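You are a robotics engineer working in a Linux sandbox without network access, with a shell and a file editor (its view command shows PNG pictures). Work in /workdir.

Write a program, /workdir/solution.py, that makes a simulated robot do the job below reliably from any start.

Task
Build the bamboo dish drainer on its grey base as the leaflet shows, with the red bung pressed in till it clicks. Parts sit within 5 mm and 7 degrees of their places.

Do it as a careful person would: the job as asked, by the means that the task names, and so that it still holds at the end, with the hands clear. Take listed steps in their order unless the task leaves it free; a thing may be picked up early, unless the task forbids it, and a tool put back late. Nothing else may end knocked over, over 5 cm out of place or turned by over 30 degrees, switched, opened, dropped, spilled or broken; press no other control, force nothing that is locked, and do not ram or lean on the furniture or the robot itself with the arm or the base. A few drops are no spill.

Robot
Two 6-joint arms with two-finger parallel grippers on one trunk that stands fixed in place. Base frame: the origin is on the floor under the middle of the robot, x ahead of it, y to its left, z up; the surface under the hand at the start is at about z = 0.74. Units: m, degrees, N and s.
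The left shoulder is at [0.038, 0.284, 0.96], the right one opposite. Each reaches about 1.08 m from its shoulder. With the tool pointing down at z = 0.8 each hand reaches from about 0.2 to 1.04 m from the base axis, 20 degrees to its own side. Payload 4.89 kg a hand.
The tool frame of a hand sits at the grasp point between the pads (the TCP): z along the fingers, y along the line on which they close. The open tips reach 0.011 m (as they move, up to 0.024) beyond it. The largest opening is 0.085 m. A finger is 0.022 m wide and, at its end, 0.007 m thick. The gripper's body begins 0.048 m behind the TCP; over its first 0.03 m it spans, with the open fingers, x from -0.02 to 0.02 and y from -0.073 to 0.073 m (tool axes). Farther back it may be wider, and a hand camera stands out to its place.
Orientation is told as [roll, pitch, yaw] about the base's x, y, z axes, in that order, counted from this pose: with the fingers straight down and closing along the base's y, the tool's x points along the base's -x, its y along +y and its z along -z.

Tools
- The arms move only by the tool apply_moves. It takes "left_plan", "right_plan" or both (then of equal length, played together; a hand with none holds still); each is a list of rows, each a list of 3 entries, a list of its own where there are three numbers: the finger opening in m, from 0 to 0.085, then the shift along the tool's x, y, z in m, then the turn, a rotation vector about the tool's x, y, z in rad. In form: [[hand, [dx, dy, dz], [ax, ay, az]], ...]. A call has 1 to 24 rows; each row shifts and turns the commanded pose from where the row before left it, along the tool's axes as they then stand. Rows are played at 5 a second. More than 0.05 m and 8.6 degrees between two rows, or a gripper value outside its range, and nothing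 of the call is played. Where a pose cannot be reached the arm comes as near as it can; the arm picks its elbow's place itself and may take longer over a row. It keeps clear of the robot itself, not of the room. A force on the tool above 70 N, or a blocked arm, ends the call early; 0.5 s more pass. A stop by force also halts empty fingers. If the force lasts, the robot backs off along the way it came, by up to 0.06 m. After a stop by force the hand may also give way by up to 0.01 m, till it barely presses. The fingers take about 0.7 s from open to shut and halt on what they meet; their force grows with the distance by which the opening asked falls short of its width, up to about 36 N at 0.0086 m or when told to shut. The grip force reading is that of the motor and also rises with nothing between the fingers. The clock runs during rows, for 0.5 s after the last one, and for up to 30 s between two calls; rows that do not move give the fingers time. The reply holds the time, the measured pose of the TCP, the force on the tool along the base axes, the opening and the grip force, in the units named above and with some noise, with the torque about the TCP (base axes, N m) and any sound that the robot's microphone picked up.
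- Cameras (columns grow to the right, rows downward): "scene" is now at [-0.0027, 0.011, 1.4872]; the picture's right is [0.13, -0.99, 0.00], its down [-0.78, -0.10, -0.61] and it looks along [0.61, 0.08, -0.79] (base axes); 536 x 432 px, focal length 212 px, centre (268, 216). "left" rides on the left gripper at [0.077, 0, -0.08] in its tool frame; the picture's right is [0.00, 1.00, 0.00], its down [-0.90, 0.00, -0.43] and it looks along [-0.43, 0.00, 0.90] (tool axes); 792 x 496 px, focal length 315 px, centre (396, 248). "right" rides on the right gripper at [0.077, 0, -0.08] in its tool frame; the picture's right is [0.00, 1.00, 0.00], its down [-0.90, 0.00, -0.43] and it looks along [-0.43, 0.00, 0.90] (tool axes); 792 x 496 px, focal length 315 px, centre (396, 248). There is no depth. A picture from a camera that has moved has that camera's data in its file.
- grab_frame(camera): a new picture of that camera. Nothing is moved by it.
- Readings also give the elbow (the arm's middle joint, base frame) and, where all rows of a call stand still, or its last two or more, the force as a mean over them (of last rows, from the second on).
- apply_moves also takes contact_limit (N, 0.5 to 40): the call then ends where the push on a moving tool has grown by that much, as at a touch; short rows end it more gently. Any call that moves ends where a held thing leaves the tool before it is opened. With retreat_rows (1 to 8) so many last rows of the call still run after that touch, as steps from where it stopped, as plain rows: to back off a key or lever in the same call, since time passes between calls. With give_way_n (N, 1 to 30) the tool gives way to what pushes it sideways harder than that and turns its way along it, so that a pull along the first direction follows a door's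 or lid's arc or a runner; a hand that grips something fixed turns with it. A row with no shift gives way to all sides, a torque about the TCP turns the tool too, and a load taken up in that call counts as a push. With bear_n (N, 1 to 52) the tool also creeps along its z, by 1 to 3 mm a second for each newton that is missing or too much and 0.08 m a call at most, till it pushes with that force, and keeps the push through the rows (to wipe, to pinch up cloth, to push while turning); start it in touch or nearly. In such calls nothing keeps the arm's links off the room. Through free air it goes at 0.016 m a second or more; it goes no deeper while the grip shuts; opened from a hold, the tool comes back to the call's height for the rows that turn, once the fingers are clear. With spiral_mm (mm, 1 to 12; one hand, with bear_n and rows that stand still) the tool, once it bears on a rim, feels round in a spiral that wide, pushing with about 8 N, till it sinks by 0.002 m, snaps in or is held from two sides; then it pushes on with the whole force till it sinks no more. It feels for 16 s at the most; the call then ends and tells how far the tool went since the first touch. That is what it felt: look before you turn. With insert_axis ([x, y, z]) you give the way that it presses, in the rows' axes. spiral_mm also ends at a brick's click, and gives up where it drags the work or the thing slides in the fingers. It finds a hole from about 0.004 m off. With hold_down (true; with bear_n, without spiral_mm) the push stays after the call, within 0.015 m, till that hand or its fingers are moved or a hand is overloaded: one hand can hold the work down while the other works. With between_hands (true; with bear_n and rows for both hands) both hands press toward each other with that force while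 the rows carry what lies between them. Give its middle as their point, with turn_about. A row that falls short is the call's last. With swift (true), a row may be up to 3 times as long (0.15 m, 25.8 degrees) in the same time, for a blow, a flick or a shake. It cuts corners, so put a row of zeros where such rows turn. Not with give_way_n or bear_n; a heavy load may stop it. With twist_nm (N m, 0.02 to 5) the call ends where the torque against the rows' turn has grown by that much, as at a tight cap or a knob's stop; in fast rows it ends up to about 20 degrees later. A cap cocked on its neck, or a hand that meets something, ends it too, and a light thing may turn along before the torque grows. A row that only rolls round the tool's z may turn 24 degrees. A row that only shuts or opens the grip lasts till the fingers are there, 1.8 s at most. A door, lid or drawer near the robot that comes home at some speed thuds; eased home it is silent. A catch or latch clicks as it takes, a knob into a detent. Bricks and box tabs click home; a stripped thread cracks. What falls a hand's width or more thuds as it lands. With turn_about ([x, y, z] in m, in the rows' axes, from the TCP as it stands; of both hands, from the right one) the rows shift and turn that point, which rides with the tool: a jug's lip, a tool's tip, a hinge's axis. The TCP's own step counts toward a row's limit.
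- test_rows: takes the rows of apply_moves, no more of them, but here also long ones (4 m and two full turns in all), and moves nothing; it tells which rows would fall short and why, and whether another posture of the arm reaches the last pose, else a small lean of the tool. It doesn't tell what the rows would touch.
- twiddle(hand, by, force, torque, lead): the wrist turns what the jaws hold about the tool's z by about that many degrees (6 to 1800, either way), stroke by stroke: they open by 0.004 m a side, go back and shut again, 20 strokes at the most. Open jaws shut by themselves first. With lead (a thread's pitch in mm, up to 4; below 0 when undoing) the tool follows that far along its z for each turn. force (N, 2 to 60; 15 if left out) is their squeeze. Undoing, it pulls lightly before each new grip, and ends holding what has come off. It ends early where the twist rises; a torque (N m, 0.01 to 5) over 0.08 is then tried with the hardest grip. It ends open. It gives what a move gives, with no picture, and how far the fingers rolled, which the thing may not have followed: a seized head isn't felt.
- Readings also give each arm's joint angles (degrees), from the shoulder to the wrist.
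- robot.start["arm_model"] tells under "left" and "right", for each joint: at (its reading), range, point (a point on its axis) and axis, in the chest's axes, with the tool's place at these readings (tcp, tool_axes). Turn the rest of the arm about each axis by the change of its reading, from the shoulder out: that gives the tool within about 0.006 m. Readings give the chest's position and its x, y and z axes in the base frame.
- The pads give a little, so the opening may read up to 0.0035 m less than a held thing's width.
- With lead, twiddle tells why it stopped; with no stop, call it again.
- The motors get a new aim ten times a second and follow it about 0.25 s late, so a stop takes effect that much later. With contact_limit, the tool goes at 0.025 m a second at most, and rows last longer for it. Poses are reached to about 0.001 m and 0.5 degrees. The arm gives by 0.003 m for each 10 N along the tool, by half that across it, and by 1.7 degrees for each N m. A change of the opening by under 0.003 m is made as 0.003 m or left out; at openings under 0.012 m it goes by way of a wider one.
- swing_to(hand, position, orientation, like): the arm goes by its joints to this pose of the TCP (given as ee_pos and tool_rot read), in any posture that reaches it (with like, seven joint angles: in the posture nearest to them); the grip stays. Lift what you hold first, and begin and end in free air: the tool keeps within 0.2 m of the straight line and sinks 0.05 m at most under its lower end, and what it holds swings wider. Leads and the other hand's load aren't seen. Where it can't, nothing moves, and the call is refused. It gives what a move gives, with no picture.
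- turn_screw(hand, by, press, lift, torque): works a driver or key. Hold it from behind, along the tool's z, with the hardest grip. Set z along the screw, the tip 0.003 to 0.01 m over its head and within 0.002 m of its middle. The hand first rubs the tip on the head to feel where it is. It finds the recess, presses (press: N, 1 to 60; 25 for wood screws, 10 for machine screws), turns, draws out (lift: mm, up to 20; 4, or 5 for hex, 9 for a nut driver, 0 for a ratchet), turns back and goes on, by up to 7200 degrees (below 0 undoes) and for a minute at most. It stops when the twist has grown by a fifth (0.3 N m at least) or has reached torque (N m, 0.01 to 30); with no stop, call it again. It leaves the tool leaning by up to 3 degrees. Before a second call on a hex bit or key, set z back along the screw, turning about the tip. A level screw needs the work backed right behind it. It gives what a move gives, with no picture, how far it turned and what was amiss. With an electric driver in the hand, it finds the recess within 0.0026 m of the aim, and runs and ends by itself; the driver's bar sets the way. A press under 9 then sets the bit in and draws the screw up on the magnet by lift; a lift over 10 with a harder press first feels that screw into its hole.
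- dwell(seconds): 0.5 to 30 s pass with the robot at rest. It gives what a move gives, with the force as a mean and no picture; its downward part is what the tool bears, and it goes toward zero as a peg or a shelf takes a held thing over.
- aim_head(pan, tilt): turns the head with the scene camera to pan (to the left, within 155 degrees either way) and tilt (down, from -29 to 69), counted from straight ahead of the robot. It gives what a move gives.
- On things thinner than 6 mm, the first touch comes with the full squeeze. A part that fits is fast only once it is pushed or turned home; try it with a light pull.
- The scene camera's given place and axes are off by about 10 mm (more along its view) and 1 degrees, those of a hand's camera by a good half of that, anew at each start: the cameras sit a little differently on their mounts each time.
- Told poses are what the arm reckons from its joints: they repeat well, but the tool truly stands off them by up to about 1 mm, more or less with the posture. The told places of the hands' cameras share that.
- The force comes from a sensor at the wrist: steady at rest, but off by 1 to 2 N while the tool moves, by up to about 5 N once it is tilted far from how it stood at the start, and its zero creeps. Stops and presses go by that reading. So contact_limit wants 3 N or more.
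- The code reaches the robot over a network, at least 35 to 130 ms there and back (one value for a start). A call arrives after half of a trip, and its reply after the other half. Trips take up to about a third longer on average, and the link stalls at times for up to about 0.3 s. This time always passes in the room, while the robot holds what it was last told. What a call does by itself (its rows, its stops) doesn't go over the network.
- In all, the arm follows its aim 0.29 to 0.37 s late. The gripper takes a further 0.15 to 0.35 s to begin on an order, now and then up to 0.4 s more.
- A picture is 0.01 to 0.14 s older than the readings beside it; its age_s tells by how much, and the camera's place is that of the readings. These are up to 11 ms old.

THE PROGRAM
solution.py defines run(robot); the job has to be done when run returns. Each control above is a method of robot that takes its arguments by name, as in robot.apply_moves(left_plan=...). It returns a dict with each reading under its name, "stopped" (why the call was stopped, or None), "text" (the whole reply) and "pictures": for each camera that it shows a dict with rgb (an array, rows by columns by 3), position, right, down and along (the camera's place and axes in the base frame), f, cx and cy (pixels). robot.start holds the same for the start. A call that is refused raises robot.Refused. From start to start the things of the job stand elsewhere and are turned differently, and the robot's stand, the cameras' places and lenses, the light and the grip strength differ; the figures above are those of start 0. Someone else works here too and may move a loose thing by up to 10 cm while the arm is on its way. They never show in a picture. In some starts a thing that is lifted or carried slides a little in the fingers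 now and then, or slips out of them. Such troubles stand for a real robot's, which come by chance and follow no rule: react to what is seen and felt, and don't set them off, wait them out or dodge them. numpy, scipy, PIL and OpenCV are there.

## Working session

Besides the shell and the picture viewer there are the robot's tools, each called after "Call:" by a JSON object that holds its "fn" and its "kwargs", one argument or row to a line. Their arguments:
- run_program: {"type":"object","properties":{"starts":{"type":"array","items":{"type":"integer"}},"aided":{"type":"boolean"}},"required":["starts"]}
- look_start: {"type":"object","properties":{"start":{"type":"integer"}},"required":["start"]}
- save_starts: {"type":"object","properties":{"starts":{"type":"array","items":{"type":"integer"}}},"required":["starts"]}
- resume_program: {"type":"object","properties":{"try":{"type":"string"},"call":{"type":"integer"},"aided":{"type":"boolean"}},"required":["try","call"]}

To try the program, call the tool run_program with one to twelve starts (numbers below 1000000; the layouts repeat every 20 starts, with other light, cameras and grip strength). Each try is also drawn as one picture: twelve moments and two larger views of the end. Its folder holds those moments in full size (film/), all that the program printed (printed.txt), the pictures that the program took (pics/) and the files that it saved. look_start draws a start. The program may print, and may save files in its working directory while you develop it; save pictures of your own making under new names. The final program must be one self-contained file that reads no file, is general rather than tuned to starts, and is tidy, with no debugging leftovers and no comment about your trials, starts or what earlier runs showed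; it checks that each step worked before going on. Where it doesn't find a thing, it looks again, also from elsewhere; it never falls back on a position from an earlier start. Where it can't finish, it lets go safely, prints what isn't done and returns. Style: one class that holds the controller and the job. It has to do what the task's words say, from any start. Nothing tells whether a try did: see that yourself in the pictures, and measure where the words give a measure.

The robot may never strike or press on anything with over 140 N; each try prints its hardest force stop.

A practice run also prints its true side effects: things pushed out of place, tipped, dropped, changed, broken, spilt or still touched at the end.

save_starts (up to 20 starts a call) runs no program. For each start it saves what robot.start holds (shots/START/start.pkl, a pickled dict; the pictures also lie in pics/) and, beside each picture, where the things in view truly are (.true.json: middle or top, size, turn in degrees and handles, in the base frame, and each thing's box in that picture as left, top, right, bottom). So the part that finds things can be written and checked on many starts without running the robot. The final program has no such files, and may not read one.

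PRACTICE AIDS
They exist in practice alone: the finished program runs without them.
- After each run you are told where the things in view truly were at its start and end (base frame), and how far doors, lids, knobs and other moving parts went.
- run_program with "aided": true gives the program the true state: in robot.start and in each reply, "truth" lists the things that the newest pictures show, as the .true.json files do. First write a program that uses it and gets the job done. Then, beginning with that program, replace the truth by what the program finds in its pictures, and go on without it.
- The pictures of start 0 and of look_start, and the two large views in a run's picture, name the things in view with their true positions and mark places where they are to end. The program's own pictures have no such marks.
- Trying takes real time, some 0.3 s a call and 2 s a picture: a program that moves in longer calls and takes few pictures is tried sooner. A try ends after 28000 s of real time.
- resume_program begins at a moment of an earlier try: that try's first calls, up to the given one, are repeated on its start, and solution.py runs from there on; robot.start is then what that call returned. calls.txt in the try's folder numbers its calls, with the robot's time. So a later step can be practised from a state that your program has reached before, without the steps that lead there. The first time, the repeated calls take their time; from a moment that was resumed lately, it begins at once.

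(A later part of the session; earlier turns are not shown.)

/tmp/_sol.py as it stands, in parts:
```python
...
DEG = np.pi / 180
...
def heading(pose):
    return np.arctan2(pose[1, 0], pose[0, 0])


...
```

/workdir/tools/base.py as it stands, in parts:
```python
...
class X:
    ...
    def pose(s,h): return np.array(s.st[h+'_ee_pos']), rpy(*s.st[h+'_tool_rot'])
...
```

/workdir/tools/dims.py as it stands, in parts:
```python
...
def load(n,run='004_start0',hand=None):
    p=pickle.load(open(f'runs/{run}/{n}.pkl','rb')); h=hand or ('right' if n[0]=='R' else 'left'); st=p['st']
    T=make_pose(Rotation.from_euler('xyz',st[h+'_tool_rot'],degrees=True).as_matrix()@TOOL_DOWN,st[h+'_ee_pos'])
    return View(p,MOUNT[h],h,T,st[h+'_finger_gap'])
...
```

```bash
cd /workdir && cat src/e_job.py
```

```text
# ---------------------------------------------------------------- the job

PARKED = {"left": (0.36, 0.33, 1.10), "right": (0.36, -0.40, 1.10)}
SETTLED = np.array([1.5 * MM, 1.5 * MM, 0.4 * MM, 0.3 * DEG, 0.3 * DEG, 1 * DEG])
NUDGED = np.array([5 * MM, 5 * MM, 1.5 * MM, 1 * DEG, 1 * DEG, 3 * DEG])
GRIPPED = np.array([1 * MM, 0.3 * MM, 1 * MM, 0.3 * DEG, 1 * DEG, 0.3 * DEG])
SLID = np.array([4 * MM, 0.3 * MM, 7 * MM, 0.3 * DEG, 5 * DEG, 0.3 * DEG])
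MARGINS = (7 * MM, 4 * MM, 2.5 * MM)


class Mishap(Exception):
    """A step did not work; the text tells what was noticed."""


class Thing:
    def __init__(self, shape, pose):
        self.shape, self.pose = shape, pose

    @property
    def centre(self):
        return self.pose[:3, 3]

    def points(self, spacing=0.005):
        return carry_points(self.pose, self.shape.skin(spacing))


class DrainerBuilder:
    """Moves one hand at a time, and keeps track of where everything on the bench is."""

    def __init__(self, robot):
        self.robot, self.readings = robot, robot.start
        self.aims = {hand: self.tool(hand) for hand in HANDS}
        self.openings = dict.fromkeys(HANDS, FULL_OPEN)
        self.mounts = {hand: invert(self.tool(hand)) @ camera_pose(robot.start["pictures"][hand]) for hand in HANDS}
        self.hand, self.parked = "left", set()
        self.tray, self.things, self.held = None, [], None
        self.leads, self.clicked = [], False

    # ------------------------------------------------------------ moving

    def tool(self, hand=None):
        """The measured pose of a hand."""
        hand = hand or self.hand
        rot = Rotation.from_euler("xyz", self.readings[hand + "_tool_rot"], degrees=True).as_matrix()
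        return make_pose(rot @ TOOL_DOWN, self.readings[hand + "_ee_pos"])

    @property
    def aim(self):
        return self.aims[self.hand]

    @property
    def gap(self):
        return self.readings[self.hand + "_finger_gap"]

    def move(self, poses, rest=0, step=0.045, **options):
        """Takes the tool through the poses in straight lines; returns why it stopped, if it did."""
        path = [self.aim]
        for pose in poses:
            start, offset = path[-1], pose_offset(pose, path[-1])
            count = int(max(np.linalg.norm(offset[:3]) / step, np.linalg.norm(offset[3:]) / 0.14)) + 1
            path += [make_pose(turn(offset[3:] * share) @ start[:3, :3], start[:3, 3] + offset[:3] * share)
                     for share in np.arange(1, count + 1) / count]
        path += [path[-1]] * rest
        steps = [invert(before) @ after for before, after in zip(path, path[1:])]
        rows = [[float(self.openings[self.hand]), s[:3, 3].tolist(), turn_vector(s[:3, :3]).tolist()] for s in steps]
        self.parked.discard(self.hand)
        for first in range(0, len(rows), 24):
            self.readings = self.robot.apply_moves(**{self.hand + "_plan": rows[first:first + 24]}, **options)
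            if self.readings["stopped"]:
                break
        stopped = self.readings["stopped"]
        self.aims[self.hand] = self.tool() if stopped or "bear_n" in options else path[-1]
        if self.held and self.gap < self.held.grip.width - 0.005:
            name, self.held = self.held.shape.name, None
            self.leads.append(self.tool()[:3, 3])
            raise Mishap(f"the {name} has left the fingers")
        return stopped

    def glide(self, poses, **options):
        """A move that nothing should stop."""
        stopped = self.move(poses, **options)
        if stopped:
            self.leads.append(self.tool()[:3, 3])
            raise Mishap(stopped)

    def set_opening(self, opening):
        self.openings[self.hand] = min(opening, FULL_OPEN)
        self.move([], rest=1)

    def obstacles(self, but=None):
        """Points on all that a hand must keep off."""
        points = np.vstack([carry_points(self.tray.pose, FENCE)] + [t.points() for t in self.things if t is not but])
        return points[points[:, 2] > self.tray.centre[2] + 2 * MM]

    def room(self, hand, tool, hull, points):
        """How far hand and forearm are from the points and the bench."""
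        balls, bench = arm_posture(hand, tool).balls, self.tray.centre[2]
        high = points[points[:, 2] > balls[:, 2].min() - 0.08]
        to_arm = np.linalg.norm(high - balls[:, None], axis=2).min(initial=balls[:, 2].min() - bench) - 0.06
        return min(hull.room(tool, points), carry_points(tool, hull.corners)[:, 2].min() - bench, to_arm)

    def route(self, target):
        """The lowest way across from above the hand to above the target that leaves room, or the roomiest."""
        boxes = hand_boxes(self.gap) + hand_boxes(max(self.openings[self.hand], self.gap))[:4]
        hull = Hull(boxes + (self.held.shape.boxes(self.held.pose) if self.held else []))
        points, across, best = self.obstacles(), sweep(self.hand, self.aim, target), (-1, None)
        for height in np.arange(across[:, 2, 3].min(), self.tray.centre[2] + 0.42, 0.015):
            across[:, 2, 3] = np.maximum(across[:, 2, 3], height)
            if (arm_posture(self.hand, across).span < 0.812).all():
                room = min(self.room(self.hand, tool, hull, points) for tool in across)
                if room > best[0] + MM:
                    best = room, across.copy()
                if room > 0.9 * AMPLE_ROOM:
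                    break
        if best[0] < 2 * MM:
            raise Mishap("there is no free way for the hand")
        return best[1]

    def travel(self, target, descend=True):
        """Up, across and down to the target, ending at rest."""
        across = self.route(target)
        up = [across[0]] * 2 if across[0][2, 3] > self.aim[2, 3] + MM else []
        down = [across[-1], target] if descend and across[-1][2, 3] > target[2, 3] + MM else []
        self.glide([*up, *across[1:], *down], rest=2)

    def park(self):
        if self.hand not in self.parked:
            self.travel(make_pose(TOOL_DOWN, PARKED[self.hand]))
            self.parked.add(self.hand)

    def use(self, hand):
        """Makes this the working hand, with the other one out of its way."""
        self.hand = HANDS[1 - HANDS.index(hand)]
        self.park()
        self.hand = hand

    def hands_for(self, point):
        """Both hands, the one on that side of the tray first."""
        return HANDS if point[1] > self.tray.centre[1] + 0.1 else HANDS[::-1]

    # ------------------------------------------------------------ looking

    def look(self):
        """A picture by the working hand, which is at rest in free air."""
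        tool = self.tool()
        if (abs(pose_offset(tool, self.aim)) > (MM, MM, MM, 0.006, 0.006, 0.006)).any():
            self.aims[self.hand] = tool
        picture = self.robot.grab_frame(camera=self.hand)["pictures"][self.hand]
        return View(picture, self.mounts[self.hand], self.hand, tool, self.gap)

    def look_around(self, middle, distance, openings=(FULL_OPEN,) * 3):
        """Pictures of a point from up to three sides."""
        mount, points, views = self.mounts[self.hand], self.obstacles(), []
        sight = mount[:3, :3] @ unit(np.array([0, -0.19, 1]))
        bearing = arm_posture(self.hand, make_pose(TOOL_DOWN, middle)).bearing
        for side, opening in zip((-1, 0, 1), openings):
            for swing, slant in ((70, 20), (55, 30), (40, 40)):
                rot = turn((bearing + side * swing * DEG) * EZ) @ TOOL_DOWN
                rot = rot @ turn((np.arctan2(-sight[0], sight[2]) - slant * DEG) * EY)
                tool = make_pose(rot, middle - rot @ (distance * sight + mount[:3, 3]))
                if (arm_posture(self.hand, tool).possible
                        and self.room(self.hand, tool, hand_hull(FULL_OPEN), points) > 0.9 * AMPLE_ROOM):
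                    self.openings[self.hand] = opening
                    self.travel(tool)
                    views.append(self.look())
                    break
        return views

    def looks(self, views, but=None):
        """The views, each with the boxes that may hide a thing in it."""
        others = [b for t in self.things if t is not but for b in t.shape.boxes(t.pose)]
        return [(view, view.hand_boxes + others
                 + (self.held.shape.boxes(view.tool @ self.held.pose) if self.held else [])) for view in views]

    def patch(self, middle, radius):
        """A grid of points around middle, on the bench or on what lies flat on it."""
        grid = np.mgrid[AREA_X[0]:AREA_X[1] + 0.03:0.005, AREA_Y[0]:AREA_Y[1]:0.005, 0:1].reshape(3, -1).T
        grid = carry_points(self.tray.pose, grid)
        grid = grid[np.linalg.norm((grid - middle)[:, :2], axis=1) < radius]
        for thing in self.things:
            if thing.shape in FLAT:
                grid[thing.shape.contains(carry_points(invert(thing.pose), grid + 3 * MM * EZ)), 2] += 7 * MM
        return grid

    def find_tray(self):
        """Finds the tray roughly with the head's camera, turning the head if need be."""
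        region = np.mgrid[0.3:0.95:0.01, -0.4:0.5:0.01, 0:1].reshape(3, -1).T + BENCH_HEIGHT * EZ
        picture = self.robot.start["pictures"]["scene"]
        for pan in (0, 15, -15, None):
            view = View(picture, camera_pose(picture))
            guesses = guess_poses(TRAY, [(view, view.masked(view.colours((0.6, 0))["grey"], []))], region, 2)
            if guesses and guesses[0][1] > 0.8:
                pose = guesses[0][0]
                self.tray = Thing(TRAY, make_pose(turn(wrap(2 * heading(pose)) / 2 * EZ), (*pose[:2, 3], BENCH_HEIGHT)))
                self.things.append(self.tray)
                return
            if pan is not None:
                self.readings = self.robot.aim_head(pan=pan, tilt=50)
                picture = self.robot.grab_frame(camera="scene")["pictures"]["scene"]
        raise Mishap("the base is nowhere to be seen")

    def calibrate_cameras(self):
        """Finds how each camera sits on its hand, and with that the tray's true place."""
        views = []
        for hand in HANDS[::-1]:
            self.use(hand)
            mount = self.mounts[hand]
            own = self.look_around(self.tray.centre, 0.29, (FULL_OPEN, 0.05, 0.025))
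            pads = seek_pose(PadShape(own[0].gap), np.eye(4), [(own[0], (), own[0].tool)],
                             np.repeat([8 * MM, 0.3 * DEG], 3), 20000)
            mount[:] = invert(pads.pose) @ mount
            spread = np.array([0.012, 0.012, MM, 0.001, 0.001, 0.03])
            fits = [seek_pose(TRAY, self.tray.pose @ twin, self.looks(own[1:2], self.tray), spread, 6000)
                    for twin in TRAY.twins]
            self.tray.pose = calibrate(own, max(fits, key=lambda fit: fit.share).pose)
            views += own
        self.tray.pose = calibrate(views, self.tray.pose)
        if min(fit_pose(TRAY, self.tray.pose, [look], SETTLED).share for look in self.looks(views, self.tray)) < 0.5:
            raise Mishap("the pictures of the base don't agree")

    def review(self, views, middle, radius):
        """Measures the things around middle anew, and forgets those that are no longer there."""
        for thing in list(self.things):
            if np.linalg.norm((thing.points() - middle)[:, :2], axis=1).min() > radius:
                continue
            if thing.shape.colour == "green" and len(views) < 2:
                continue
            looks = self.looks(views, thing)
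            tilts = (1, 1, 1, 4, 4, 1) if thing.shape.is_round else 1
            fit = fit_pose(thing.shape, thing.pose, looks, SETTLED * tilts)
            if fit.count >= 30 and fit.share < 0.6:
                wider = seek_pose(thing.shape, thing.pose, looks, NUDGED * tilts)
                fit = wider if wider.share > fit.share + 0.15 else fit
            if fit.count >= 30 and fit.share >= 0.45:
                change = fit.pose @ invert(thing.pose)
                for rider in self.riders() if thing is self.tray else [thing]:
                    rider.pose = change @ rider.pose
            elif fit.count >= 40 and thing is not self.tray:
                self.things.remove(thing)
                self.leads.append(thing.centre)

    def riders(self):
        """The tray and what is on it."""
        return [t for t in self.things if (abs(carry_points(invert(self.tray.pose), t.centre)) < TRAY.high)[:2].all()]

    def missing(self, shape):
        return STOCK[shape] - sum(thing.shape is shape for thing in self.things + [self.held] if thing)

    def survey(self, middle, distance=0.45):
        """Looks the bench over around middle, and adds what it finds there to the known things."""
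        middle = np.r_[middle[:2], self.tray.centre[2]]
        self.use(self.hands_for(middle)[0])
        views = self.look_around(middle, distance)
        self.review(views, middle, 0.45 * distance)
        colours = [view.colours(middle) for view in views]
        for shape in STOCK:
            while views and self.missing(shape) and self.discover(shape, views, colours, middle, 0.65 * distance):
                pass

    def discover(self, shape, views, colours, middle, radius):
        """Adds the things of this shape that the views show and that aren't known yet; tells whether any."""
        known = [b for t in self.things if t.shape not in FLAT for b in t.shape.boxes(t.pose)]
        ballots = [(view, view.masked(votes[shape.colour], known)) for view, votes in zip(views, colours)]
        wanted = self.missing(shape)
        looks, fits = self.looks(views), []
        for pose, score in guess_poses(shape, ballots, self.patch(middle, radius), wanted + 2):
            if score < 0.45:
                break
            spread = NUDGED * ((1, 1, 1, 4, 4, 1) if shape.is_round else 1)
            for half_turn in range(1 if shape.is_round and abs(pose[2, 2]) > 0.95 else 2):
                start = make_pose(turn(half_turn * np.pi * EZ) @ pose[:3, :3], pose[:3, 3])
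                fits.append(seek_pose(shape, start, looks, spread, 1000))
        for fit in sorted(fits, key=lambda fit: -fit.share):
            thing = Thing(shape, fit.pose)
            if self.missing(shape) and fit.share > 0.55 and fit.count >= 30 and not self.overlaps(thing):
                self.things.append(thing)
        return self.missing(shape) < wanted

    def overlaps(self, thing):
        points = thing.points()
        return any(other.shape.contains(carry_points(invert(other.pose), points), 1.5 * MM).mean() > 0.25
                   for other in self.things if (other.shape in FLAT) == (thing.shape in FLAT))

    def find_everything(self):
        """Surveys wherever something was amiss, and then the whole bench, till nothing is missing."""
        leads, self.leads = self.leads, []
        if leads:
            self.survey(np.mean(leads[-1:], 0), 0.36)
        for x, y in ((-0.04, 0.38), (-0.04, -0.37), (-0.03, 0), (0.04, -0.3), (-0.12, -0.45), (-0.1, 0.45)):
            if any(self.missing(shape) for shape in STOCK):
                self.survey(carry_points(self.tray.pose, (x, y, 0)))
        self.leads = []
```

Call:
{"fn": "run_program", "kwargs": {
  "starts": [0,3]
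}}

```text
start 0: the program ran to its end; ended at 71 s after 27 calls; force stops 0; side effects: none; picture: runs/007_start0/film.png
truly, at the start (base frame, m): notched drainer foot middle [0.58, 0.417, 0.76], turned -90.0 degrees; drilled drainer rail middle [0.6, 0.521, 0.761], turned 0.0 degrees; notched drainer foot middle [0.58, 0.365, 0.76], turned -90.0 degrees; drilled drainer rail middle [0.6, 0.469, 0.761], turned 0.0 degrees; plate peg middle [0.705, -0.202, 0.799], turned -90.0 degrees; plate peg middle [0.705, -0.252, 0.799], turned -90.0 degrees; plate peg middle [0.657, -0.152, 0.799], turned -90.0 degrees; plate peg middle [0.657, -0.202, 0.799], turned -90.0 degrees; plate peg middle [0.657, -0.252, 0.799], turned -90.0 degrees; tall glass post middle [0.705, -0.152, 0.823], turned -90.0 degrees; plate peg middle [0.657, -0.302, 0.799], turned -90.0 degrees; plate peg middle [0.609, -0.152, 0.799], turned -90.0 degrees; plate peg middle [0.609, -0.202, 0.799], turned -90.0 degrees; plate peg middle [0.609, -0.252, 0.799], turned -90.0 degrees; plate peg middle [0.609, -0.302, 0.799], turned -90.0 degrees; tall glass post middle [0.705, -0.302, 0.823], turned -90.0 degrees
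truly, at the end (base frame, m): notched drainer foot middle [0.58, 0.417, 0.76], turned -90.0 degrees; drilled drainer rail middle [0.6, 0.521, 0.761], turned 0.0 degrees; notched drainer foot middle [0.58, 0.365, 0.76], turned -90.0 degrees; drilled drainer rail middle [0.6, 0.469, 0.761], turned 0.0 degrees; plate peg middle [0.705, -0.202, 0.799], turned -90.0 degrees; plate peg middle [0.705, -0.252, 0.799], turned -90.0 degrees; plate peg middle [0.657, -0.152, 0.799], turned -90.0 degrees; plate peg middle [0.657, -0.202, 0.799], turned -90.0 degrees; plate peg middle [0.657, -0.252, 0.799], turned -90.0 degrees; tall glass post middle [0.705, -0.152, 0.823], turned -90.0 degrees; plate peg middle [0.657, -0.302, 0.799], turned -90.0 degrees; plate peg middle [0.609, -0.152, 0.799], turned -90.0 degrees; plate peg middle [0.609, -0.202, 0.799], turned -90.0 degrees; plate peg middle [0.609, -0.252, 0.799], turned -90.0 degrees; plate peg middle [0.609, -0.302, 0.799], turned -90.0 degrees; tall glass post middle [0.705, -0.302, 0.823], turned -90.0 degrees
[629.61 107.62 739.83] 14
{'post': 1, 'cup': 1} 70.9

start 3: the program ran to its end; ended at 79 s after 27 calls; force stops 0; side effects: none; picture: runs/007_start3/film.png
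truly, at the start (base frame, m): notched drainer foot middle [0.589, 0.507, 0.76], turned -89.0 degrees; drilled drainer rail middle [0.6, 0.471, 0.761], turned 0.0 degrees; notched drainer foot middle [0.58, 0.315, 0.76], turned -90.0 degrees; drilled drainer rail middle [0.6, 0.419, 0.761], turned 0.0 degrees; plate peg middle [0.677, -0.224, 0.799], turned -90.0 degrees; plate peg middle [0.677, -0.274, 0.799], turned -90.0 degrees; plate peg middle [0.629, -0.174, 0.799], turned -90.0 degrees; plate peg middle [0.629, -0.224, 0.799], turned -90.0 degrees; plate peg middle [0.629, -0.274, 0.799], turned -90.0 degrees; tall glass post middle [0.677, -0.174, 0.823], turned -90.0 degrees; plate peg middle [0.629, -0.324, 0.799], turned -90.0 degrees; plate peg middle [0.581, -0.174, 0.799], turned -90.0 degrees; plate peg middle [0.581, -0.224, 0.799], turned -90.0 degrees; plate peg middle [0.581, -0.274, 0.799], turned -90.0 degrees; plate peg middle [0.581, -0.324, 0.799], turned -90.0 degrees; tall glass post middle [0.677, -0.324, 0.823], turned -90.0 degrees
truly, at the end (base frame, m): notched drainer foot middle [0.589, 0.507, 0.76], turned -89.0 degrees; drilled drainer rail middle [0.6, 0.471, 0.761], turned 0.0 degrees; notched drainer foot middle [0.58, 0.315, 0.76], turned -90.0 degrees; drilled drainer rail middle [0.6, 0.419, 0.761], turned 0.0 degrees; plate peg middle [0.677, -0.224, 0.799], turned -90.0 degrees; plate peg middle [0.677, -0.274, 0.799], turned -90.0 degrees; plate peg middle [0.629, -0.174, 0.799], turned -90.0 degrees; plate peg middle [0.629, -0.224, 0.799], turned -90.0 degrees; plate peg middle [0.629, -0.274, 0.799], turned -90.0 degrees; tall glass post middle [0.677, -0.174, 0.823], turned -90.0 degrees; plate peg middle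 [0.629, -0.324, 0.799], turned -90.0 degrees; plate peg middle [0.581, -0.174, 0.799], turned -90.0 degrees; plate peg middle [0.581, -0.224, 0.799], turned -90.0 degrees; plate peg middle [0.581, -0.274, 0.799], turned -90.0 degrees; plate peg middle [0.581, -0.324, 0.799], turned -90.0 degrees; tall glass post middle [0.677, -0.324, 0.823], turned -90.0 degrees
[629.81  58.39 740.12] 14
{'post': 2} 79.3
```

```bash
cd /workdir && ls runs/007_start0 runs/007_start0/pics && cat runs/007_start0/calls.txt | cut -c1-200
cat >> tools/lib.py <<'EOF'
def readlog(d):
    out=[]
    with open(d+'/log.pkl','rb') as f:
        while True:
            try: out.append(pickle.load(f))
            except Exception: break
    return out
def decode(rep):
    rep=dict(rep); rep['pictures']={k:dict(p,rgb=cv2.imdecode(p['rgb'],1)) for k,p in rep.get('pictures',{}).items()}; return rep
class Done(Exception): pass
class Replay:
    class Refused(Exception): pass
    def __init__(s,d): s.log=readlog(d); s.start=decode(s.log[0][2]); s.n=0
    def __getattr__(s,name):
        def call(**kw):
            s.n+=1
            if s.n>=len(s.log): raise Done()
            if s.log[s.n][0]!=name: raise Done('diverged %d %s %s'%(s.n,name,s.log[s.n][0]))
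            return decode(s.log[s.n][2])
        return call
def show(job):
    for t in job.things: print('  ', t.shape.name, t.centre*1000, 'axis', t.pose[:3, 2], 'yaw %.1f' % (heading(t.pose)/DEG))
EOF
```

```text
runs/007_start0:
calls.txt
film
film.png
log.pkl
pics
printed.txt
solution.py

runs/007_start0/pics:
000_left.json
000_left.png
000_right.json
000_right.png
000_scene.json
000_scene.png
004_right.json
004_right.png
006_right.json
006_right.png
009_right.json
009_right.png
013_left.json
013_left.png
016_left.json
016_left.png
018_left.json
018_left.png
021_left.json
021_left.png
023_left.json
023_left.png
026_left.json
026_left.png
030_right.json
030_right.png
033_right.json
033_right.png
035_right.json
035_right.png
1 3.0 s apply_moves
2 6.4 s apply_moves
3 6.5 s grab_frame
4 9.8 s apply_moves
5 9.8 s grab_frame
6 13.1 s apply_moves
7 13.2 s grab_frame
8 19.2 s apply_moves
9 22.9 s apply_moves
10 22.9 s grab_frame
11 26.2 s apply_moves
12 26.3 s grab_frame
13 29.6 s apply_moves
14 29.7 s grab_frame
15 36.3 s apply_moves
16 36.4 s grab_frame
17 39.7 s apply_moves
18 39.8 s grab_frame
19 43.0 s apply_moves
20 43.1 s grab_frame
21 61.0 s apply_moves
22 64.1 s apply_moves
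23 64.2 s grab_frame
24 67.5 s apply_moves
25 67.6 s grab_frame
26 70.9 s apply_moves
27 70.9 s grab_frame
```

View /workdir/runs/007_start0/film.png

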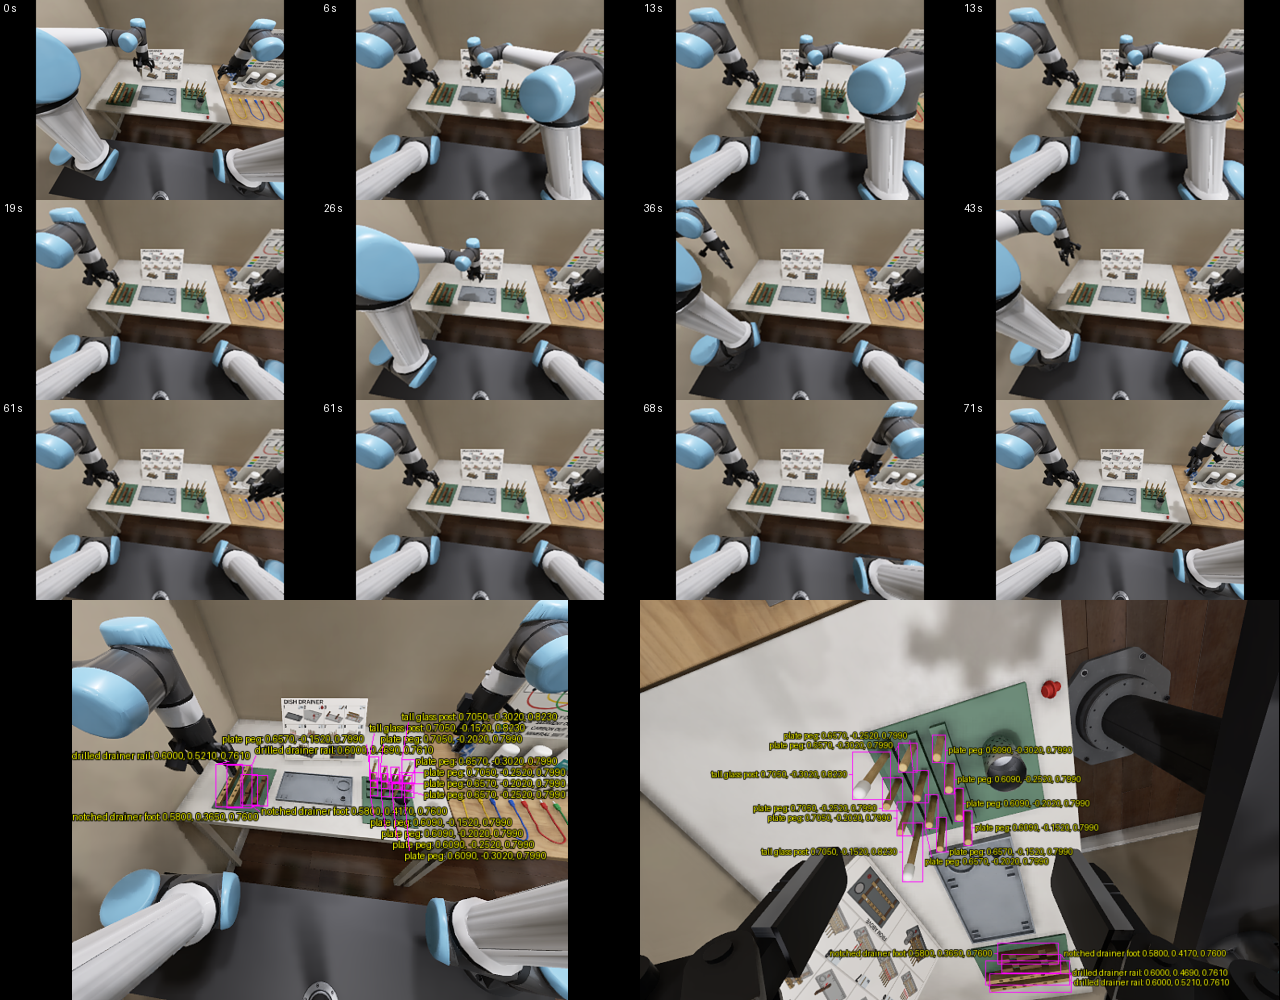

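Call:
{"fn": "run_program", "kwargs": {
  "starts": [2,7,12,15,16,17,18,19,1,4]
}}

```text
start 2: the program ran to its end; ended at 75 s after 27 calls; force stops 0; side effects: none; picture: runs/008_start2/film.png
truly, at the start (base frame, m): notched drainer foot middle [0.53, 0.417, 0.76], turned -90.0 degrees; drilled drainer rail middle [0.55, 0.521, 0.761], turned 0.0 degrees; notched drainer foot middle [0.53, 0.365, 0.76], turned -90.0 degrees; drilled drainer rail middle [0.55, 0.469, 0.761], turned 0.0 degrees; plate peg middle [0.636, -0.207, 0.799], turned -91.0 degrees; plate peg middle [0.636, -0.257, 0.799], turned -91.0 degrees; plate peg middle [0.589, -0.157, 0.799], turned -91.0 degrees; plate peg middle [0.588, -0.207, 0.799], turned -91.0 degrees; plate peg middle [0.588, -0.257, 0.799], turned -91.0 degrees; tall glass post middle [0.637, -0.157, 0.823], turned -91.0 degrees; plate peg middle [0.587, -0.307, 0.799], turned -91.0 degrees; plate peg middle [0.541, -0.156, 0.799], turned -91.0 degrees; plate peg middle [0.54, -0.206, 0.799], turned -91.0 degrees; plate peg middle [0.54, -0.256, 0.799], turned -91.0 degrees; plate peg middle [0.539, -0.306, 0.799], turned -91.0 degrees; tall glass post middle [0.635, -0.307, 0.823], turned -91.0 degrees
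truly, at the end (base frame, m): notched drainer foot middle [0.53, 0.417, 0.76], turned -90.0 degrees; drilled drainer rail middle [0.55, 0.521, 0.761], turned 0.0 degrees; notched drainer foot middle [0.53, 0.365, 0.76], turned -90.0 degrees; drilled drainer rail middle [0.55, 0.469, 0.761], turned 0.0 degrees; plate peg middle [0.636, -0.207, 0.799], turned -91.0 degrees; plate peg middle [0.636, -0.257, 0.799], turned -91.0 degrees; plate peg middle [0.589, -0.157, 0.799], turned -91.0 degrees; plate peg middle [0.588, -0.207, 0.799], turned -91.0 degrees; plate peg middle [0.588, -0.257, 0.799], turned -91.0 degrees; tall glass post middle [0.637, -0.157, 0.823], turned -91.0 degrees; plate peg middle [0.587, -0.307, 0.799], turned -91.0 degrees; plate peg middle [0.541, -0.156, 0.799], turned -91.0 degrees; plate peg middle [0.54, -0.206, 0.799], turned -91.0 degrees; plate peg middle [0.54, -0.256, 0.799], turned -91.0 degrees; plate peg middle [0.539, -0.306, 0.799], turned -91.0 degrees; tall glass post middle [0.635, -0.307, 0.823], turned -91.0 degrees
[580.03 108.11 739.6 ] 14
{} 74.7

start 7: the program ran to its end; ended at 79 s after 27 calls; force stops 0; side effects: none; picture: runs/008_start7/film.png
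truly, at the start (base frame, m): notched drainer foot middle [0.53, 0.317, 0.76], turned -90.0 degrees; drilled drainer rail middle [0.562, 0.472, 0.753], turned -1.0 degrees; notched drainer foot middle [0.53, 0.265, 0.76], turned -90.0 degrees; drilled drainer rail middle [0.55, 0.369, 0.761], turned 0.0 degrees; plate peg middle [0.633, -0.303, 0.799], turned -94.0 degrees; plate peg middle [0.629, -0.353, 0.799], turned -94.0 degrees; plate peg middle [0.588, -0.25, 0.799], turned -94.0 degrees; plate peg middle [0.585, -0.299, 0.799], turned -94.0 degrees; plate peg middle [0.581, -0.349, 0.799], turned -94.0 degrees; tall glass post middle [0.636, -0.253, 0.823], turned -94.0 degrees; plate peg middle [0.578, -0.399, 0.799], turned -94.0 degrees; plate peg middle [0.54, -0.246, 0.799], turned -94.0 degrees; plate peg middle [0.537, -0.296, 0.799], turned -94.0 degrees; plate peg middle [0.533, -0.346, 0.799], turned -94.0 degrees; plate peg middle [0.53, -0.396, 0.799], turned -94.0 degrees; tall glass post middle [0.626, -0.403, 0.823], turned -94.0 degrees
truly, at the end (base frame, m): notched drainer foot middle [0.53, 0.317, 0.76], turned -90.0 degrees; drilled drainer rail middle [0.562, 0.472, 0.753], turned -1.0 degrees; notched drainer foot middle [0.53, 0.265, 0.76], turned -90.0 degrees; drilled drainer rail middle [0.55, 0.369, 0.761], turned 0.0 degrees; plate peg middle [0.633, -0.303, 0.799], turned -94.0 degrees; plate peg middle [0.629, -0.353, 0.799], turned -94.0 degrees; plate peg middle [0.588, -0.25, 0.799], turned -94.0 degrees; plate peg middle [0.585, -0.299, 0.799], turned -94.0 degrees; plate peg middle [0.581, -0.349, 0.799], turned -94.0 degrees; tall glass post middle [0.636, -0.253, 0.823], turned -94.0 degrees; plate peg middle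 [0.578, -0.399, 0.799], turned -94.0 degrees; plate peg middle [0.54, -0.246, 0.799], turned -94.0 degrees; plate peg middle [0.537, -0.296, 0.799], turned -94.0 degrees; plate peg middle [0.533, -0.346, 0.799], turned -94.0 degrees; plate peg middle [0.53, -0.396, 0.799], turned -94.0 degrees; tall glass post middle [0.626, -0.403, 0.823], turned -94.0 degrees
[580.12   8.36 739.87] 14
{'post': 2} 79.2

start 12: the program ran to its end; ended at 76 s after 27 calls; force stops 0; side effects: none; picture: runs/008_start12/film.png
truly, at the start (base frame, m): notched drainer foot middle [0.627, 0.411, 0.76], turned -95.0 degrees; drilled drainer rail middle [0.656, 0.512, 0.761], turned -5.0 degrees; notched drainer foot middle [0.622, 0.359, 0.76], turned -95.0 degrees; drilled drainer rail middle [0.651, 0.461, 0.761], turned -5.0 degrees; plate peg middle [0.758, -0.187, 0.799], turned -92.0 degrees; plate peg middle [0.755, -0.237, 0.799], turned -92.0 degrees; plate peg middle [0.712, -0.135, 0.799], turned -92.0 degrees; plate peg middle [0.71, -0.185, 0.799], turned -92.0 degrees; plate peg middle [0.707, -0.235, 0.799], turned -92.0 degrees; tall glass post middle [0.76, -0.137, 0.823], turned -92.0 degrees; plate peg middle [0.705, -0.285, 0.799], turned -92.0 degrees; plate peg middle [0.664, -0.133, 0.799], turned -92.0 degrees; plate peg middle [0.662, -0.183, 0.799], turned -92.0 degrees; plate peg middle [0.659, -0.233, 0.799], turned -92.0 degrees; plate peg middle [0.657, -0.283, 0.799], turned -92.0 degrees; tall glass post middle [0.753, -0.287, 0.823], turned -92.0 degrees
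truly, at the end (base frame, m): notched drainer foot middle [0.627, 0.411, 0.76], turned -95.0 degrees; drilled drainer rail middle [0.656, 0.512, 0.761], turned -5.0 degrees; notched drainer foot middle [0.622, 0.359, 0.76], turned -95.0 degrees; drilled drainer rail middle [0.651, 0.461, 0.761], turned -5.0 degrees; plate peg middle [0.758, -0.187, 0.799], turned -92.0 degrees; plate peg middle [0.755, -0.237, 0.799], turned -92.0 degrees; plate peg middle [0.712, -0.135, 0.799], turned -92.0 degrees; plate peg middle [0.71, -0.185, 0.799], turned -92.0 degrees; plate peg middle [0.707, -0.235, 0.799], turned -92.0 degrees; tall glass post middle [0.76, -0.137, 0.823], turned -92.0 degrees; plate peg middle [0.705, -0.285, 0.799], turned -92.0 degrees; plate peg middle [0.664, -0.133, 0.799], turned -92.0 degrees; plate peg middle [0.662, -0.183, 0.799], turned -92.0 degrees; plate peg middle [0.659, -0.233, 0.799], turned -92.0 degrees; plate peg middle [0.657, -0.283, 0.799], turned -92.0 degrees; tall glass post middle [0.753, -0.287, 0.823], turned -92.0 degrees
[679.97 107.6  739.79] 14
{'post': 1} 75.5

start 15: the program ran to its end; ended at 78 s after 27 calls; force stops 0; side effects: none; picture: runs/008_start15/film.png
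truly, at the start (base frame, m): notched drainer foot middle [0.53, 0.367, 0.76], turned -90.0 degrees; drilled drainer rail middle [0.55, 0.471, 0.761], turned 0.0 degrees; notched drainer foot middle [0.523, 0.292, 0.76], turned 81.0 degrees; drilled drainer rail middle [0.55, 0.419, 0.761], turned 0.0 degrees; plate peg middle [0.634, -0.239, 0.799], turned -87.0 degrees; plate peg middle [0.637, -0.289, 0.799], turned -87.0 degrees; plate peg middle [0.583, -0.192, 0.799], turned -87.0 degrees; plate peg middle [0.586, -0.242, 0.799], turned -87.0 degrees; plate peg middle [0.589, -0.292, 0.799], turned -87.0 degrees; tall glass post middle [0.631, -0.189, 0.823], turned -87.0 degrees; plate peg middle [0.592, -0.342, 0.799], turned -87.0 degrees; plate peg middle [0.535, -0.195, 0.799], turned -87.0 degrees; plate peg middle [0.538, -0.245, 0.799], turned -87.0 degrees; plate peg middle [0.541, -0.295, 0.799], turned -87.0 degrees; plate peg middle [0.544, -0.345, 0.799], turned -87.0 degrees; tall glass post middle [0.64, -0.339, 0.823], turned -87.0 degrees
truly, at the end (base frame, m): notched drainer foot middle [0.53, 0.367, 0.76], turned -90.0 degrees; drilled drainer rail middle [0.55, 0.471, 0.761], turned 0.0 degrees; notched drainer foot middle [0.523, 0.292, 0.76], turned 81.0 degrees; drilled drainer rail middle [0.55, 0.419, 0.761], turned 0.0 degrees; plate peg middle [0.634, -0.239, 0.799], turned -87.0 degrees; plate peg middle [0.637, -0.289, 0.799], turned -87.0 degrees; plate peg middle [0.583, -0.192, 0.799], turned -87.0 degrees; plate peg middle [0.586, -0.242, 0.799], turned -87.0 degrees; plate peg middle [0.589, -0.292, 0.799], turned -87.0 degrees; tall glass post middle [0.631, -0.189, 0.823], turned -87.0 degrees; plate peg middle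 [0.592, -0.342, 0.799], turned -87.0 degrees; plate peg middle [0.535, -0.195, 0.799], turned -87.0 degrees; plate peg middle [0.538, -0.245, 0.799], turned -87.0 degrees; plate peg middle [0.541, -0.295, 0.799], turned -87.0 degrees; plate peg middle [0.544, -0.345, 0.799], turned -87.0 degrees; tall glass post middle [0.64, -0.339, 0.823], turned -87.0 degrees
[579.49  58.19 739.31] 14
{'cup': 1} 78.0

start 16: the program ran to its end; ended at 80 s after 27 calls; force stops 0; side effects: none; picture: runs/008_start16/film.png
truly, at the start (base frame, m): notched drainer foot middle [0.526, 0.416, 0.76], turned -95.0 degrees; drilled drainer rail middle [0.555, 0.518, 0.761], turned -5.0 degrees; notched drainer foot middle [0.521, 0.364, 0.76], turned -95.0 degrees; drilled drainer rail middle [0.55, 0.466, 0.761], turned -5.0 degrees; plate peg middle [0.64, -0.2, 0.799], turned -81.0 degrees; plate peg middle [0.647, -0.249, 0.799], turned -81.0 degrees; plate peg middle [0.584, -0.158, 0.799], turned -81.0 degrees; plate peg middle [0.592, -0.207, 0.799], turned -81.0 degrees; plate peg middle [0.6, -0.257, 0.799], turned -81.0 degrees; tall glass post middle [0.632, -0.15, 0.823], turned -81.0 degrees; plate peg middle [0.608, -0.306, 0.799], turned -81.0 degrees; plate peg middle [0.537, -0.166, 0.799], turned -81.0 degrees; plate peg middle [0.545, -0.215, 0.799], turned -81.0 degrees; plate peg middle [0.553, -0.264, 0.799], turned -81.0 degrees; plate peg middle [0.561, -0.314, 0.799], turned -81.0 degrees; tall glass post middle [0.655, -0.299, 0.823], turned -81.0 degrees
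truly, at the end (base frame, m): notched drainer foot middle [0.526, 0.416, 0.76], turned -95.0 degrees; drilled drainer rail middle [0.555, 0.518, 0.761], turned -5.0 degrees; notched drainer foot middle [0.521, 0.364, 0.76], turned -95.0 degrees; drilled drainer rail middle [0.55, 0.466, 0.761], turned -5.0 degrees; plate peg middle [0.64, -0.2, 0.799], turned -81.0 degrees; plate peg middle [0.647, -0.249, 0.799], turned -81.0 degrees; plate peg middle [0.584, -0.158, 0.799], turned -81.0 degrees; plate peg middle [0.592, -0.207, 0.799], turned -81.0 degrees; plate peg middle [0.6, -0.257, 0.799], turned -81.0 degrees; tall glass post middle [0.632, -0.15, 0.823], turned -81.0 degrees; plate peg middle [0.608, -0.306, 0.799], turned -81.0 degrees; plate peg middle [0.537, -0.166, 0.799], turned -81.0 degrees; plate peg middle [0.545, -0.215, 0.799], turned -81.0 degrees; plate peg middle [0.553, -0.264, 0.799], turned -81.0 degrees; plate peg middle [0.561, -0.314, 0.799], turned -81.0 degrees; tall glass post middle [0.655, -0.299, 0.823], turned -81.0 degrees
[580.06 107.84 739.8 ] 14
{'rack': 1, 'cup': 1} 80.3

start 17: the program ran to its end; ended at 80 s after 27 calls; force stops 0; side effects: none; picture: runs/008_start17/film.png
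truly, at the start (base frame, m): notched drainer foot middle [0.68, 0.417, 0.76], turned -90.0 degrees; drilled drainer rail middle [0.7, 0.521, 0.761], turned 0.0 degrees; notched drainer foot middle [0.699, 0.582, 0.749], turned 88.0 degrees; drilled drainer rail middle [0.7, 0.469, 0.761], turned 0.0 degrees; plate peg middle [0.805, -0.202, 0.799], turned -90.0 degrees; plate peg middle [0.805, -0.252, 0.799], turned -90.0 degrees; plate peg middle [0.757, -0.152, 0.799], turned -90.0 degrees; plate peg middle [0.757, -0.202, 0.799], turned -90.0 degrees; plate peg middle [0.757, -0.252, 0.799], turned -90.0 degrees; tall glass post middle [0.805, -0.152, 0.823], turned -90.0 degrees; plate peg middle [0.757, -0.302, 0.799], turned -90.0 degrees; plate peg middle [0.709, -0.152, 0.799], turned -90.0 degrees; plate peg middle [0.709, -0.202, 0.799], turned -90.0 degrees; plate peg middle [0.709, -0.252, 0.799], turned -90.0 degrees; plate peg middle [0.709, -0.302, 0.799], turned -90.0 degrees; tall glass post middle [0.805, -0.302, 0.823], turned -90.0 degrees
truly, at the end (base frame, m): notched drainer foot middle [0.68, 0.417, 0.76], turned -90.0 degrees; drilled drainer rail middle [0.7, 0.521, 0.761], turned 0.0 degrees; notched drainer foot middle [0.699, 0.582, 0.749], turned 88.0 degrees; drilled drainer rail middle [0.7, 0.469, 0.761], turned 0.0 degrees; plate peg middle [0.805, -0.202, 0.799], turned -90.0 degrees; plate peg middle [0.805, -0.252, 0.799], turned -90.0 degrees; plate peg middle [0.757, -0.152, 0.799], turned -90.0 degrees; plate peg middle [0.757, -0.202, 0.799], turned -90.0 degrees; plate peg middle [0.757, -0.252, 0.799], turned -90.0 degrees; tall glass post middle [0.805, -0.152, 0.823], turned -90.0 degrees; plate peg middle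 [0.757, -0.302, 0.799], turned -90.0 degrees; plate peg middle [0.709, -0.152, 0.799], turned -90.0 degrees; plate peg middle [0.709, -0.202, 0.799], turned -90.0 degrees; plate peg middle [0.709, -0.252, 0.799], turned -90.0 degrees; plate peg middle [0.709, -0.302, 0.799], turned -90.0 degrees; tall glass post middle [0.805, -0.302, 0.823], turned -90.0 degrees
[730.08 107.6  739.83] 14
{'cup': 1} 80.3

start 18: the program ran to its end; ended at 36 s after 15 calls; force stops 0; side effects: none; picture: runs/008_start18/film.png
truly, at the start (base frame, m): notched drainer foot middle [0.63, 0.255, 0.76], turned 87.0 degrees; drilled drainer rail middle [0.7, 0.371, 0.761], turned 0.0 degrees; notched drainer foot middle [0.68, 0.215, 0.76], turned -90.0 degrees; drilled drainer rail middle [0.7, 0.319, 0.761], turned 0.0 degrees; plate peg middle [0.806, -0.35, 0.799], turned -95.0 degrees; plate peg middle [0.801, -0.4, 0.799], turned -95.0 degrees; plate peg middle [0.762, -0.296, 0.799], turned -95.0 degrees; plate peg middle [0.758, -0.346, 0.799], turned -95.0 degrees; plate peg middle [0.754, -0.396, 0.799], turned -95.0 degrees; tall glass post middle [0.81, -0.301, 0.823], turned -95.0 degrees; plate peg middle [0.749, -0.446, 0.799], turned -95.0 degrees; plate peg middle [0.715, -0.292, 0.799], turned -95.0 degrees; plate peg middle [0.71, -0.342, 0.799], turned -95.0 degrees; plate peg middle [0.706, -0.392, 0.799], turned -95.0 degrees; plate peg middle [0.701, -0.442, 0.799], turned -95.0 degrees; tall glass post middle [0.797, -0.45, 0.823], turned -95.0 degrees
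truly, at the end (base frame, m): notched drainer foot middle [0.63, 0.255, 0.76], turned 87.0 degrees; drilled drainer rail middle [0.7, 0.371, 0.761], turned 0.0 degrees; notched drainer foot middle [0.68, 0.215, 0.76], turned -90.0 degrees; drilled drainer rail middle [0.7, 0.319, 0.761], turned 0.0 degrees; plate peg middle [0.806, -0.35, 0.799], turned -95.0 degrees; plate peg middle [0.801, -0.4, 0.799], turned -95.0 degrees; plate peg middle [0.762, -0.296, 0.799], turned -95.0 degrees; plate peg middle [0.758, -0.346, 0.799], turned -95.0 degrees; plate peg middle [0.754, -0.396, 0.799], turned -95.0 degrees; tall glass post middle [0.81, -0.301, 0.823], turned -95.0 degrees; plate peg middle [0.749, -0.446, 0.799], turned -95.0 degrees; plate peg middle [0.715, -0.292, 0.799], turned -95.0 degrees; plate peg middle [0.71, -0.342, 0.799], turned -95.0 degrees; plate peg middle [0.706, -0.392, 0.799], turned -95.0 degrees; plate peg middle [0.701, -0.442, 0.799], turned -95.0 degrees; tall glass post middle [0.797, -0.45, 0.823], turned -95.0 degrees
[730.66 -42.46 740.1 ] 14
Traceback (most recent call last):
  File "solution.py", line 1024, in run
    for y in (.38, -.37): job.survey(carry_points(job.tray.pose, (-.04, y, 0)))
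                          ~~~~~~~~~~^^^^^^^^^^^^^^^^^^^^^^^^^^^^^^^^^^^^^^^^^^^
  File "solution.py", line 962, in survey
    views = self.look_around(middle, distance)
  File "solution.py", line 873, in look_around
    self.travel(tool)
    ~~~~~~~~~~~^^^^^^
  File "solution.py", line 833, in travel
    self.glide([*up, *across[1:], *down], rest=2)
    ~~~~~~~~~~^^^^^^^^^^^^^^^^^^^^^^^^^^^^^^^^^^^
  File "solution.py", line 793, in glide
    raise Mishap(stopped)
<run_path>.Mishap: stopped in row 15 (left hand): the arm was blocked (forearm on something outside); the commanded pose is now the measured one

start 19: the program ran to its end; ended at 82 s after 27 calls; force stops 0; side effects: none; picture: runs/008_start19/film.png
truly, at the start (base frame, m): notched drainer foot middle [0.53, 0.417, 0.76], turned -90.0 degrees; drilled drainer rail middle [0.555, 0.55, 0.761], turned 159.0 degrees; notched drainer foot middle [0.54, 0.354, 0.76], turned 77.0 degrees; drilled drainer rail middle [0.55, 0.469, 0.761], turned 0.0 degrees; plate peg middle [0.633, -0.181, 0.799], turned -87.0 degrees; plate peg middle [0.635, -0.23, 0.799], turned -87.0 degrees; plate peg middle [0.583, -0.133, 0.799], turned -87.0 degrees; plate peg middle [0.585, -0.183, 0.799], turned -87.0 degrees; plate peg middle [0.587, -0.233, 0.799], turned -87.0 degrees; tall glass post middle [0.63, -0.131, 0.823], turned -87.0 degrees; plate peg middle [0.59, -0.283, 0.799], turned -87.0 degrees; plate peg middle [0.535, -0.135, 0.799], turned -87.0 degrees; plate peg middle [0.537, -0.185, 0.799], turned -87.0 degrees; plate peg middle [0.539, -0.235, 0.799], turned -87.0 degrees; plate peg middle [0.542, -0.285, 0.799], turned -87.0 degrees; tall glass post middle [0.638, -0.28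, 0.823], turned -87.0 degrees
truly, at the end (base frame, m): notched drainer foot middle [0.53, 0.417, 0.76], turned -90.0 degrees; drilled drainer rail middle [0.555, 0.55, 0.761], turned 159.0 degrees; notched drainer foot middle [0.54, 0.354, 0.76], turned 77.0 degrees; drilled drainer rail middle [0.55, 0.469, 0.761], turned 0.0 degrees; plate peg middle [0.633, -0.181, 0.799], turned -87.0 degrees; plate peg middle [0.635, -0.23, 0.799], turned -87.0 degrees; plate peg middle [0.583, -0.133, 0.799], turned -87.0 degrees; plate peg middle [0.585, -0.183, 0.799], turned -87.0 degrees; plate peg middle [0.587, -0.233, 0.799], turned -87.0 degrees; tall glass post middle [0.63, -0.131, 0.823], turned -87.0 degrees; plate peg middle [0.59, -0.283, 0.799], turned -87.0 degrees; plate peg middle [0.535, -0.135, 0.799], turned -87.0 degrees; plate peg middle [0.537, -0.185, 0.799], turned -87.0 degrees; plate peg middle [0.539, -0.235, 0.799], turned -87.0 degrees; plate peg middle [0.542, -0.285, 0.799], turned -87.0 degrees; tall glass post middle [0.638, -0.28, 0.823], turned -87.0 degrees
[579.73 108.1  739.94] 14
{} 81.8

start 1: the program ran to its end; ended at 36 s after 15 calls; force stops 0; side effects: none; picture: runs/008_start1/film.png
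truly, at the start (base frame, m): notched drainer foot middle [0.63, 0.267, 0.76], turned -90.0 degrees; drilled drainer rail middle [0.65, 0.371, 0.761], turned 0.0 degrees; notched drainer foot middle [0.63, 0.215, 0.76], turned -90.0 degrees; drilled drainer rail middle [0.65, 0.319, 0.761], turned 0.0 degrees; plate peg middle [0.739, -0.357, 0.799], turned -87.0 degrees; plate peg middle [0.742, -0.407, 0.799], turned -87.0 degrees; plate peg middle [0.688, -0.31, 0.799], turned -87.0 degrees; plate peg middle [0.691, -0.359, 0.799], turned -87.0 degrees; plate peg middle [0.694, -0.409, 0.799], turned -87.0 degrees; tall glass post middle [0.736, -0.307, 0.823], turned -87.0 degrees; plate peg middle [0.696, -0.459, 0.799], turned -87.0 degrees; plate peg middle [0.64, -0.312, 0.799], turned -87.0 degrees; plate peg middle [0.643, -0.362, 0.799], turned -87.0 degrees; plate peg middle [0.646, -0.412, 0.799], turned -87.0 degrees; plate peg middle [0.648, -0.462, 0.799], turned -87.0 degrees; tall glass post middle [0.744, -0.457, 0.823], turned -87.0 degrees
truly, at the end (base frame, m): notched drainer foot middle [0.63, 0.267, 0.76], turned -90.0 degrees; drilled drainer rail middle [0.65, 0.371, 0.761], turned 0.0 degrees; notched drainer foot middle [0.63, 0.215, 0.76], turned -90.0 degrees; drilled drainer rail middle [0.65, 0.319, 0.761], turned 0.0 degrees; plate peg middle [0.739, -0.357, 0.799], turned -87.0 degrees; plate peg middle [0.742, -0.407, 0.799], turned -87.0 degrees; plate peg middle [0.688, -0.31, 0.799], turned -87.0 degrees; plate peg middle [0.691, -0.359, 0.799], turned -87.0 degrees; plate peg middle [0.694, -0.409, 0.799], turned -87.0 degrees; tall glass post middle [0.736, -0.307, 0.823], turned -87.0 degrees; plate peg middle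 [0.696, -0.459, 0.799], turned -87.0 degrees; plate peg middle [0.64, -0.312, 0.799], turned -87.0 degrees; plate peg middle [0.643, -0.362, 0.799], turned -87.0 degrees; plate peg middle [0.646, -0.412, 0.799], turned -87.0 degrees; plate peg middle [0.648, -0.462, 0.799], turned -87.0 degrees; tall glass post middle [0.744, -0.457, 0.823], turned -87.0 degrees
[680.21 -41.84 740.18] 14
Traceback (most recent call last):
  File "solution.py", line 1024, in run
    for y in (.38, -.37): job.survey(carry_points(job.tray.pose, (-.04, y, 0)))
                          ~~~~~~~~~~^^^^^^^^^^^^^^^^^^^^^^^^^^^^^^^^^^^^^^^^^^^
  File "solution.py", line 962, in survey
    views = self.look_around(middle, distance)
  File "solution.py", line 873, in look_around
    self.travel(tool)
    ~~~~~~~~~~~^^^^^^
  File "solution.py", line 833, in travel
    self.glide([*up, *across[1:], *down], rest=2)
    ~~~~~~~~~~^^^^^^^^^^^^^^^^^^^^^^^^^^^^^^^^^^^
  File "solution.py", line 793, in glide
    raise Mishap(stopped)
<run_path>.Mishap: stopped in row 15 (left hand): the arm was blocked (forearm on something outside); the commanded pose is now the measured one

start 4: the program ran to its end; ended at 80 s after 27 calls; force stops 0; side effects: none; picture: runs/008_start4/film.png
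truly, at the start (base frame, m): notched drainer foot middle [0.53, 0.317, 0.76], turned -90.0 degrees; drilled drainer rail middle [0.55, 0.421, 0.761], turned 0.0 degrees; notched drainer foot middle [0.53, 0.265, 0.76], turned -90.0 degrees; drilled drainer rail middle [0.55, 0.369, 0.761], turned 0.0 degrees; plate peg middle [0.659, -0.293, 0.799], turned -89.0 degrees; plate peg middle [0.66, -0.343, 0.799], turned -89.0 degrees; plate peg middle [0.61, -0.244, 0.799], turned -89.0 degrees; plate peg middle [0.611, -0.294, 0.799], turned -89.0 degrees; plate peg middle [0.612, -0.344, 0.799], turned -89.0 degrees; tall glass post middle [0.658, -0.243, 0.823], turned -89.0 degrees; plate peg middle [0.612, -0.394, 0.799], turned -89.0 degrees; plate peg middle [0.562, -0.245, 0.799], turned -89.0 degrees; plate peg middle [0.563, -0.295, 0.799], turned -89.0 degrees; plate peg middle [0.564, -0.345, 0.799], turned -89.0 degrees; plate peg middle [0.564, -0.395, 0.799], turned -89.0 degrees; tall glass post middle [0.66, -0.393, 0.823], turned -89.0 degrees
truly, at the end (base frame, m): notched drainer foot middle [0.53, 0.317, 0.76], turned -90.0 degrees; drilled drainer rail middle [0.55, 0.421, 0.761], turned 0.0 degrees; notched drainer foot middle [0.53, 0.265, 0.76], turned -90.0 degrees; drilled drainer rail middle [0.55, 0.369, 0.761], turned 0.0 degrees; plate peg middle [0.659, -0.293, 0.799], turned -89.0 degrees; plate peg middle [0.66, -0.343, 0.799], turned -89.0 degrees; plate peg middle [0.61, -0.244, 0.799], turned -89.0 degrees; plate peg middle [0.611, -0.294, 0.799], turned -89.0 degrees; plate peg middle [0.612, -0.344, 0.799], turned -89.0 degrees; tall glass post middle [0.658, -0.243, 0.823], turned -89.0 degrees; plate peg middle [0.612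, -0.394, 0.799], turned -89.0 degrees; plate peg middle [0.562, -0.245, 0.799], turned -89.0 degrees; plate peg middle [0.563, -0.295, 0.799], turned -89.0 degrees; plate peg middle [0.564, -0.345, 0.799], turned -89.0 degrees; plate peg middle [0.564, -0.395, 0.799], turned -89.0 degrees; tall glass post middle [0.66, -0.393, 0.823], turned -89.0 degrees
[579.79   8.13 739.96] 14
{} 79.5
```

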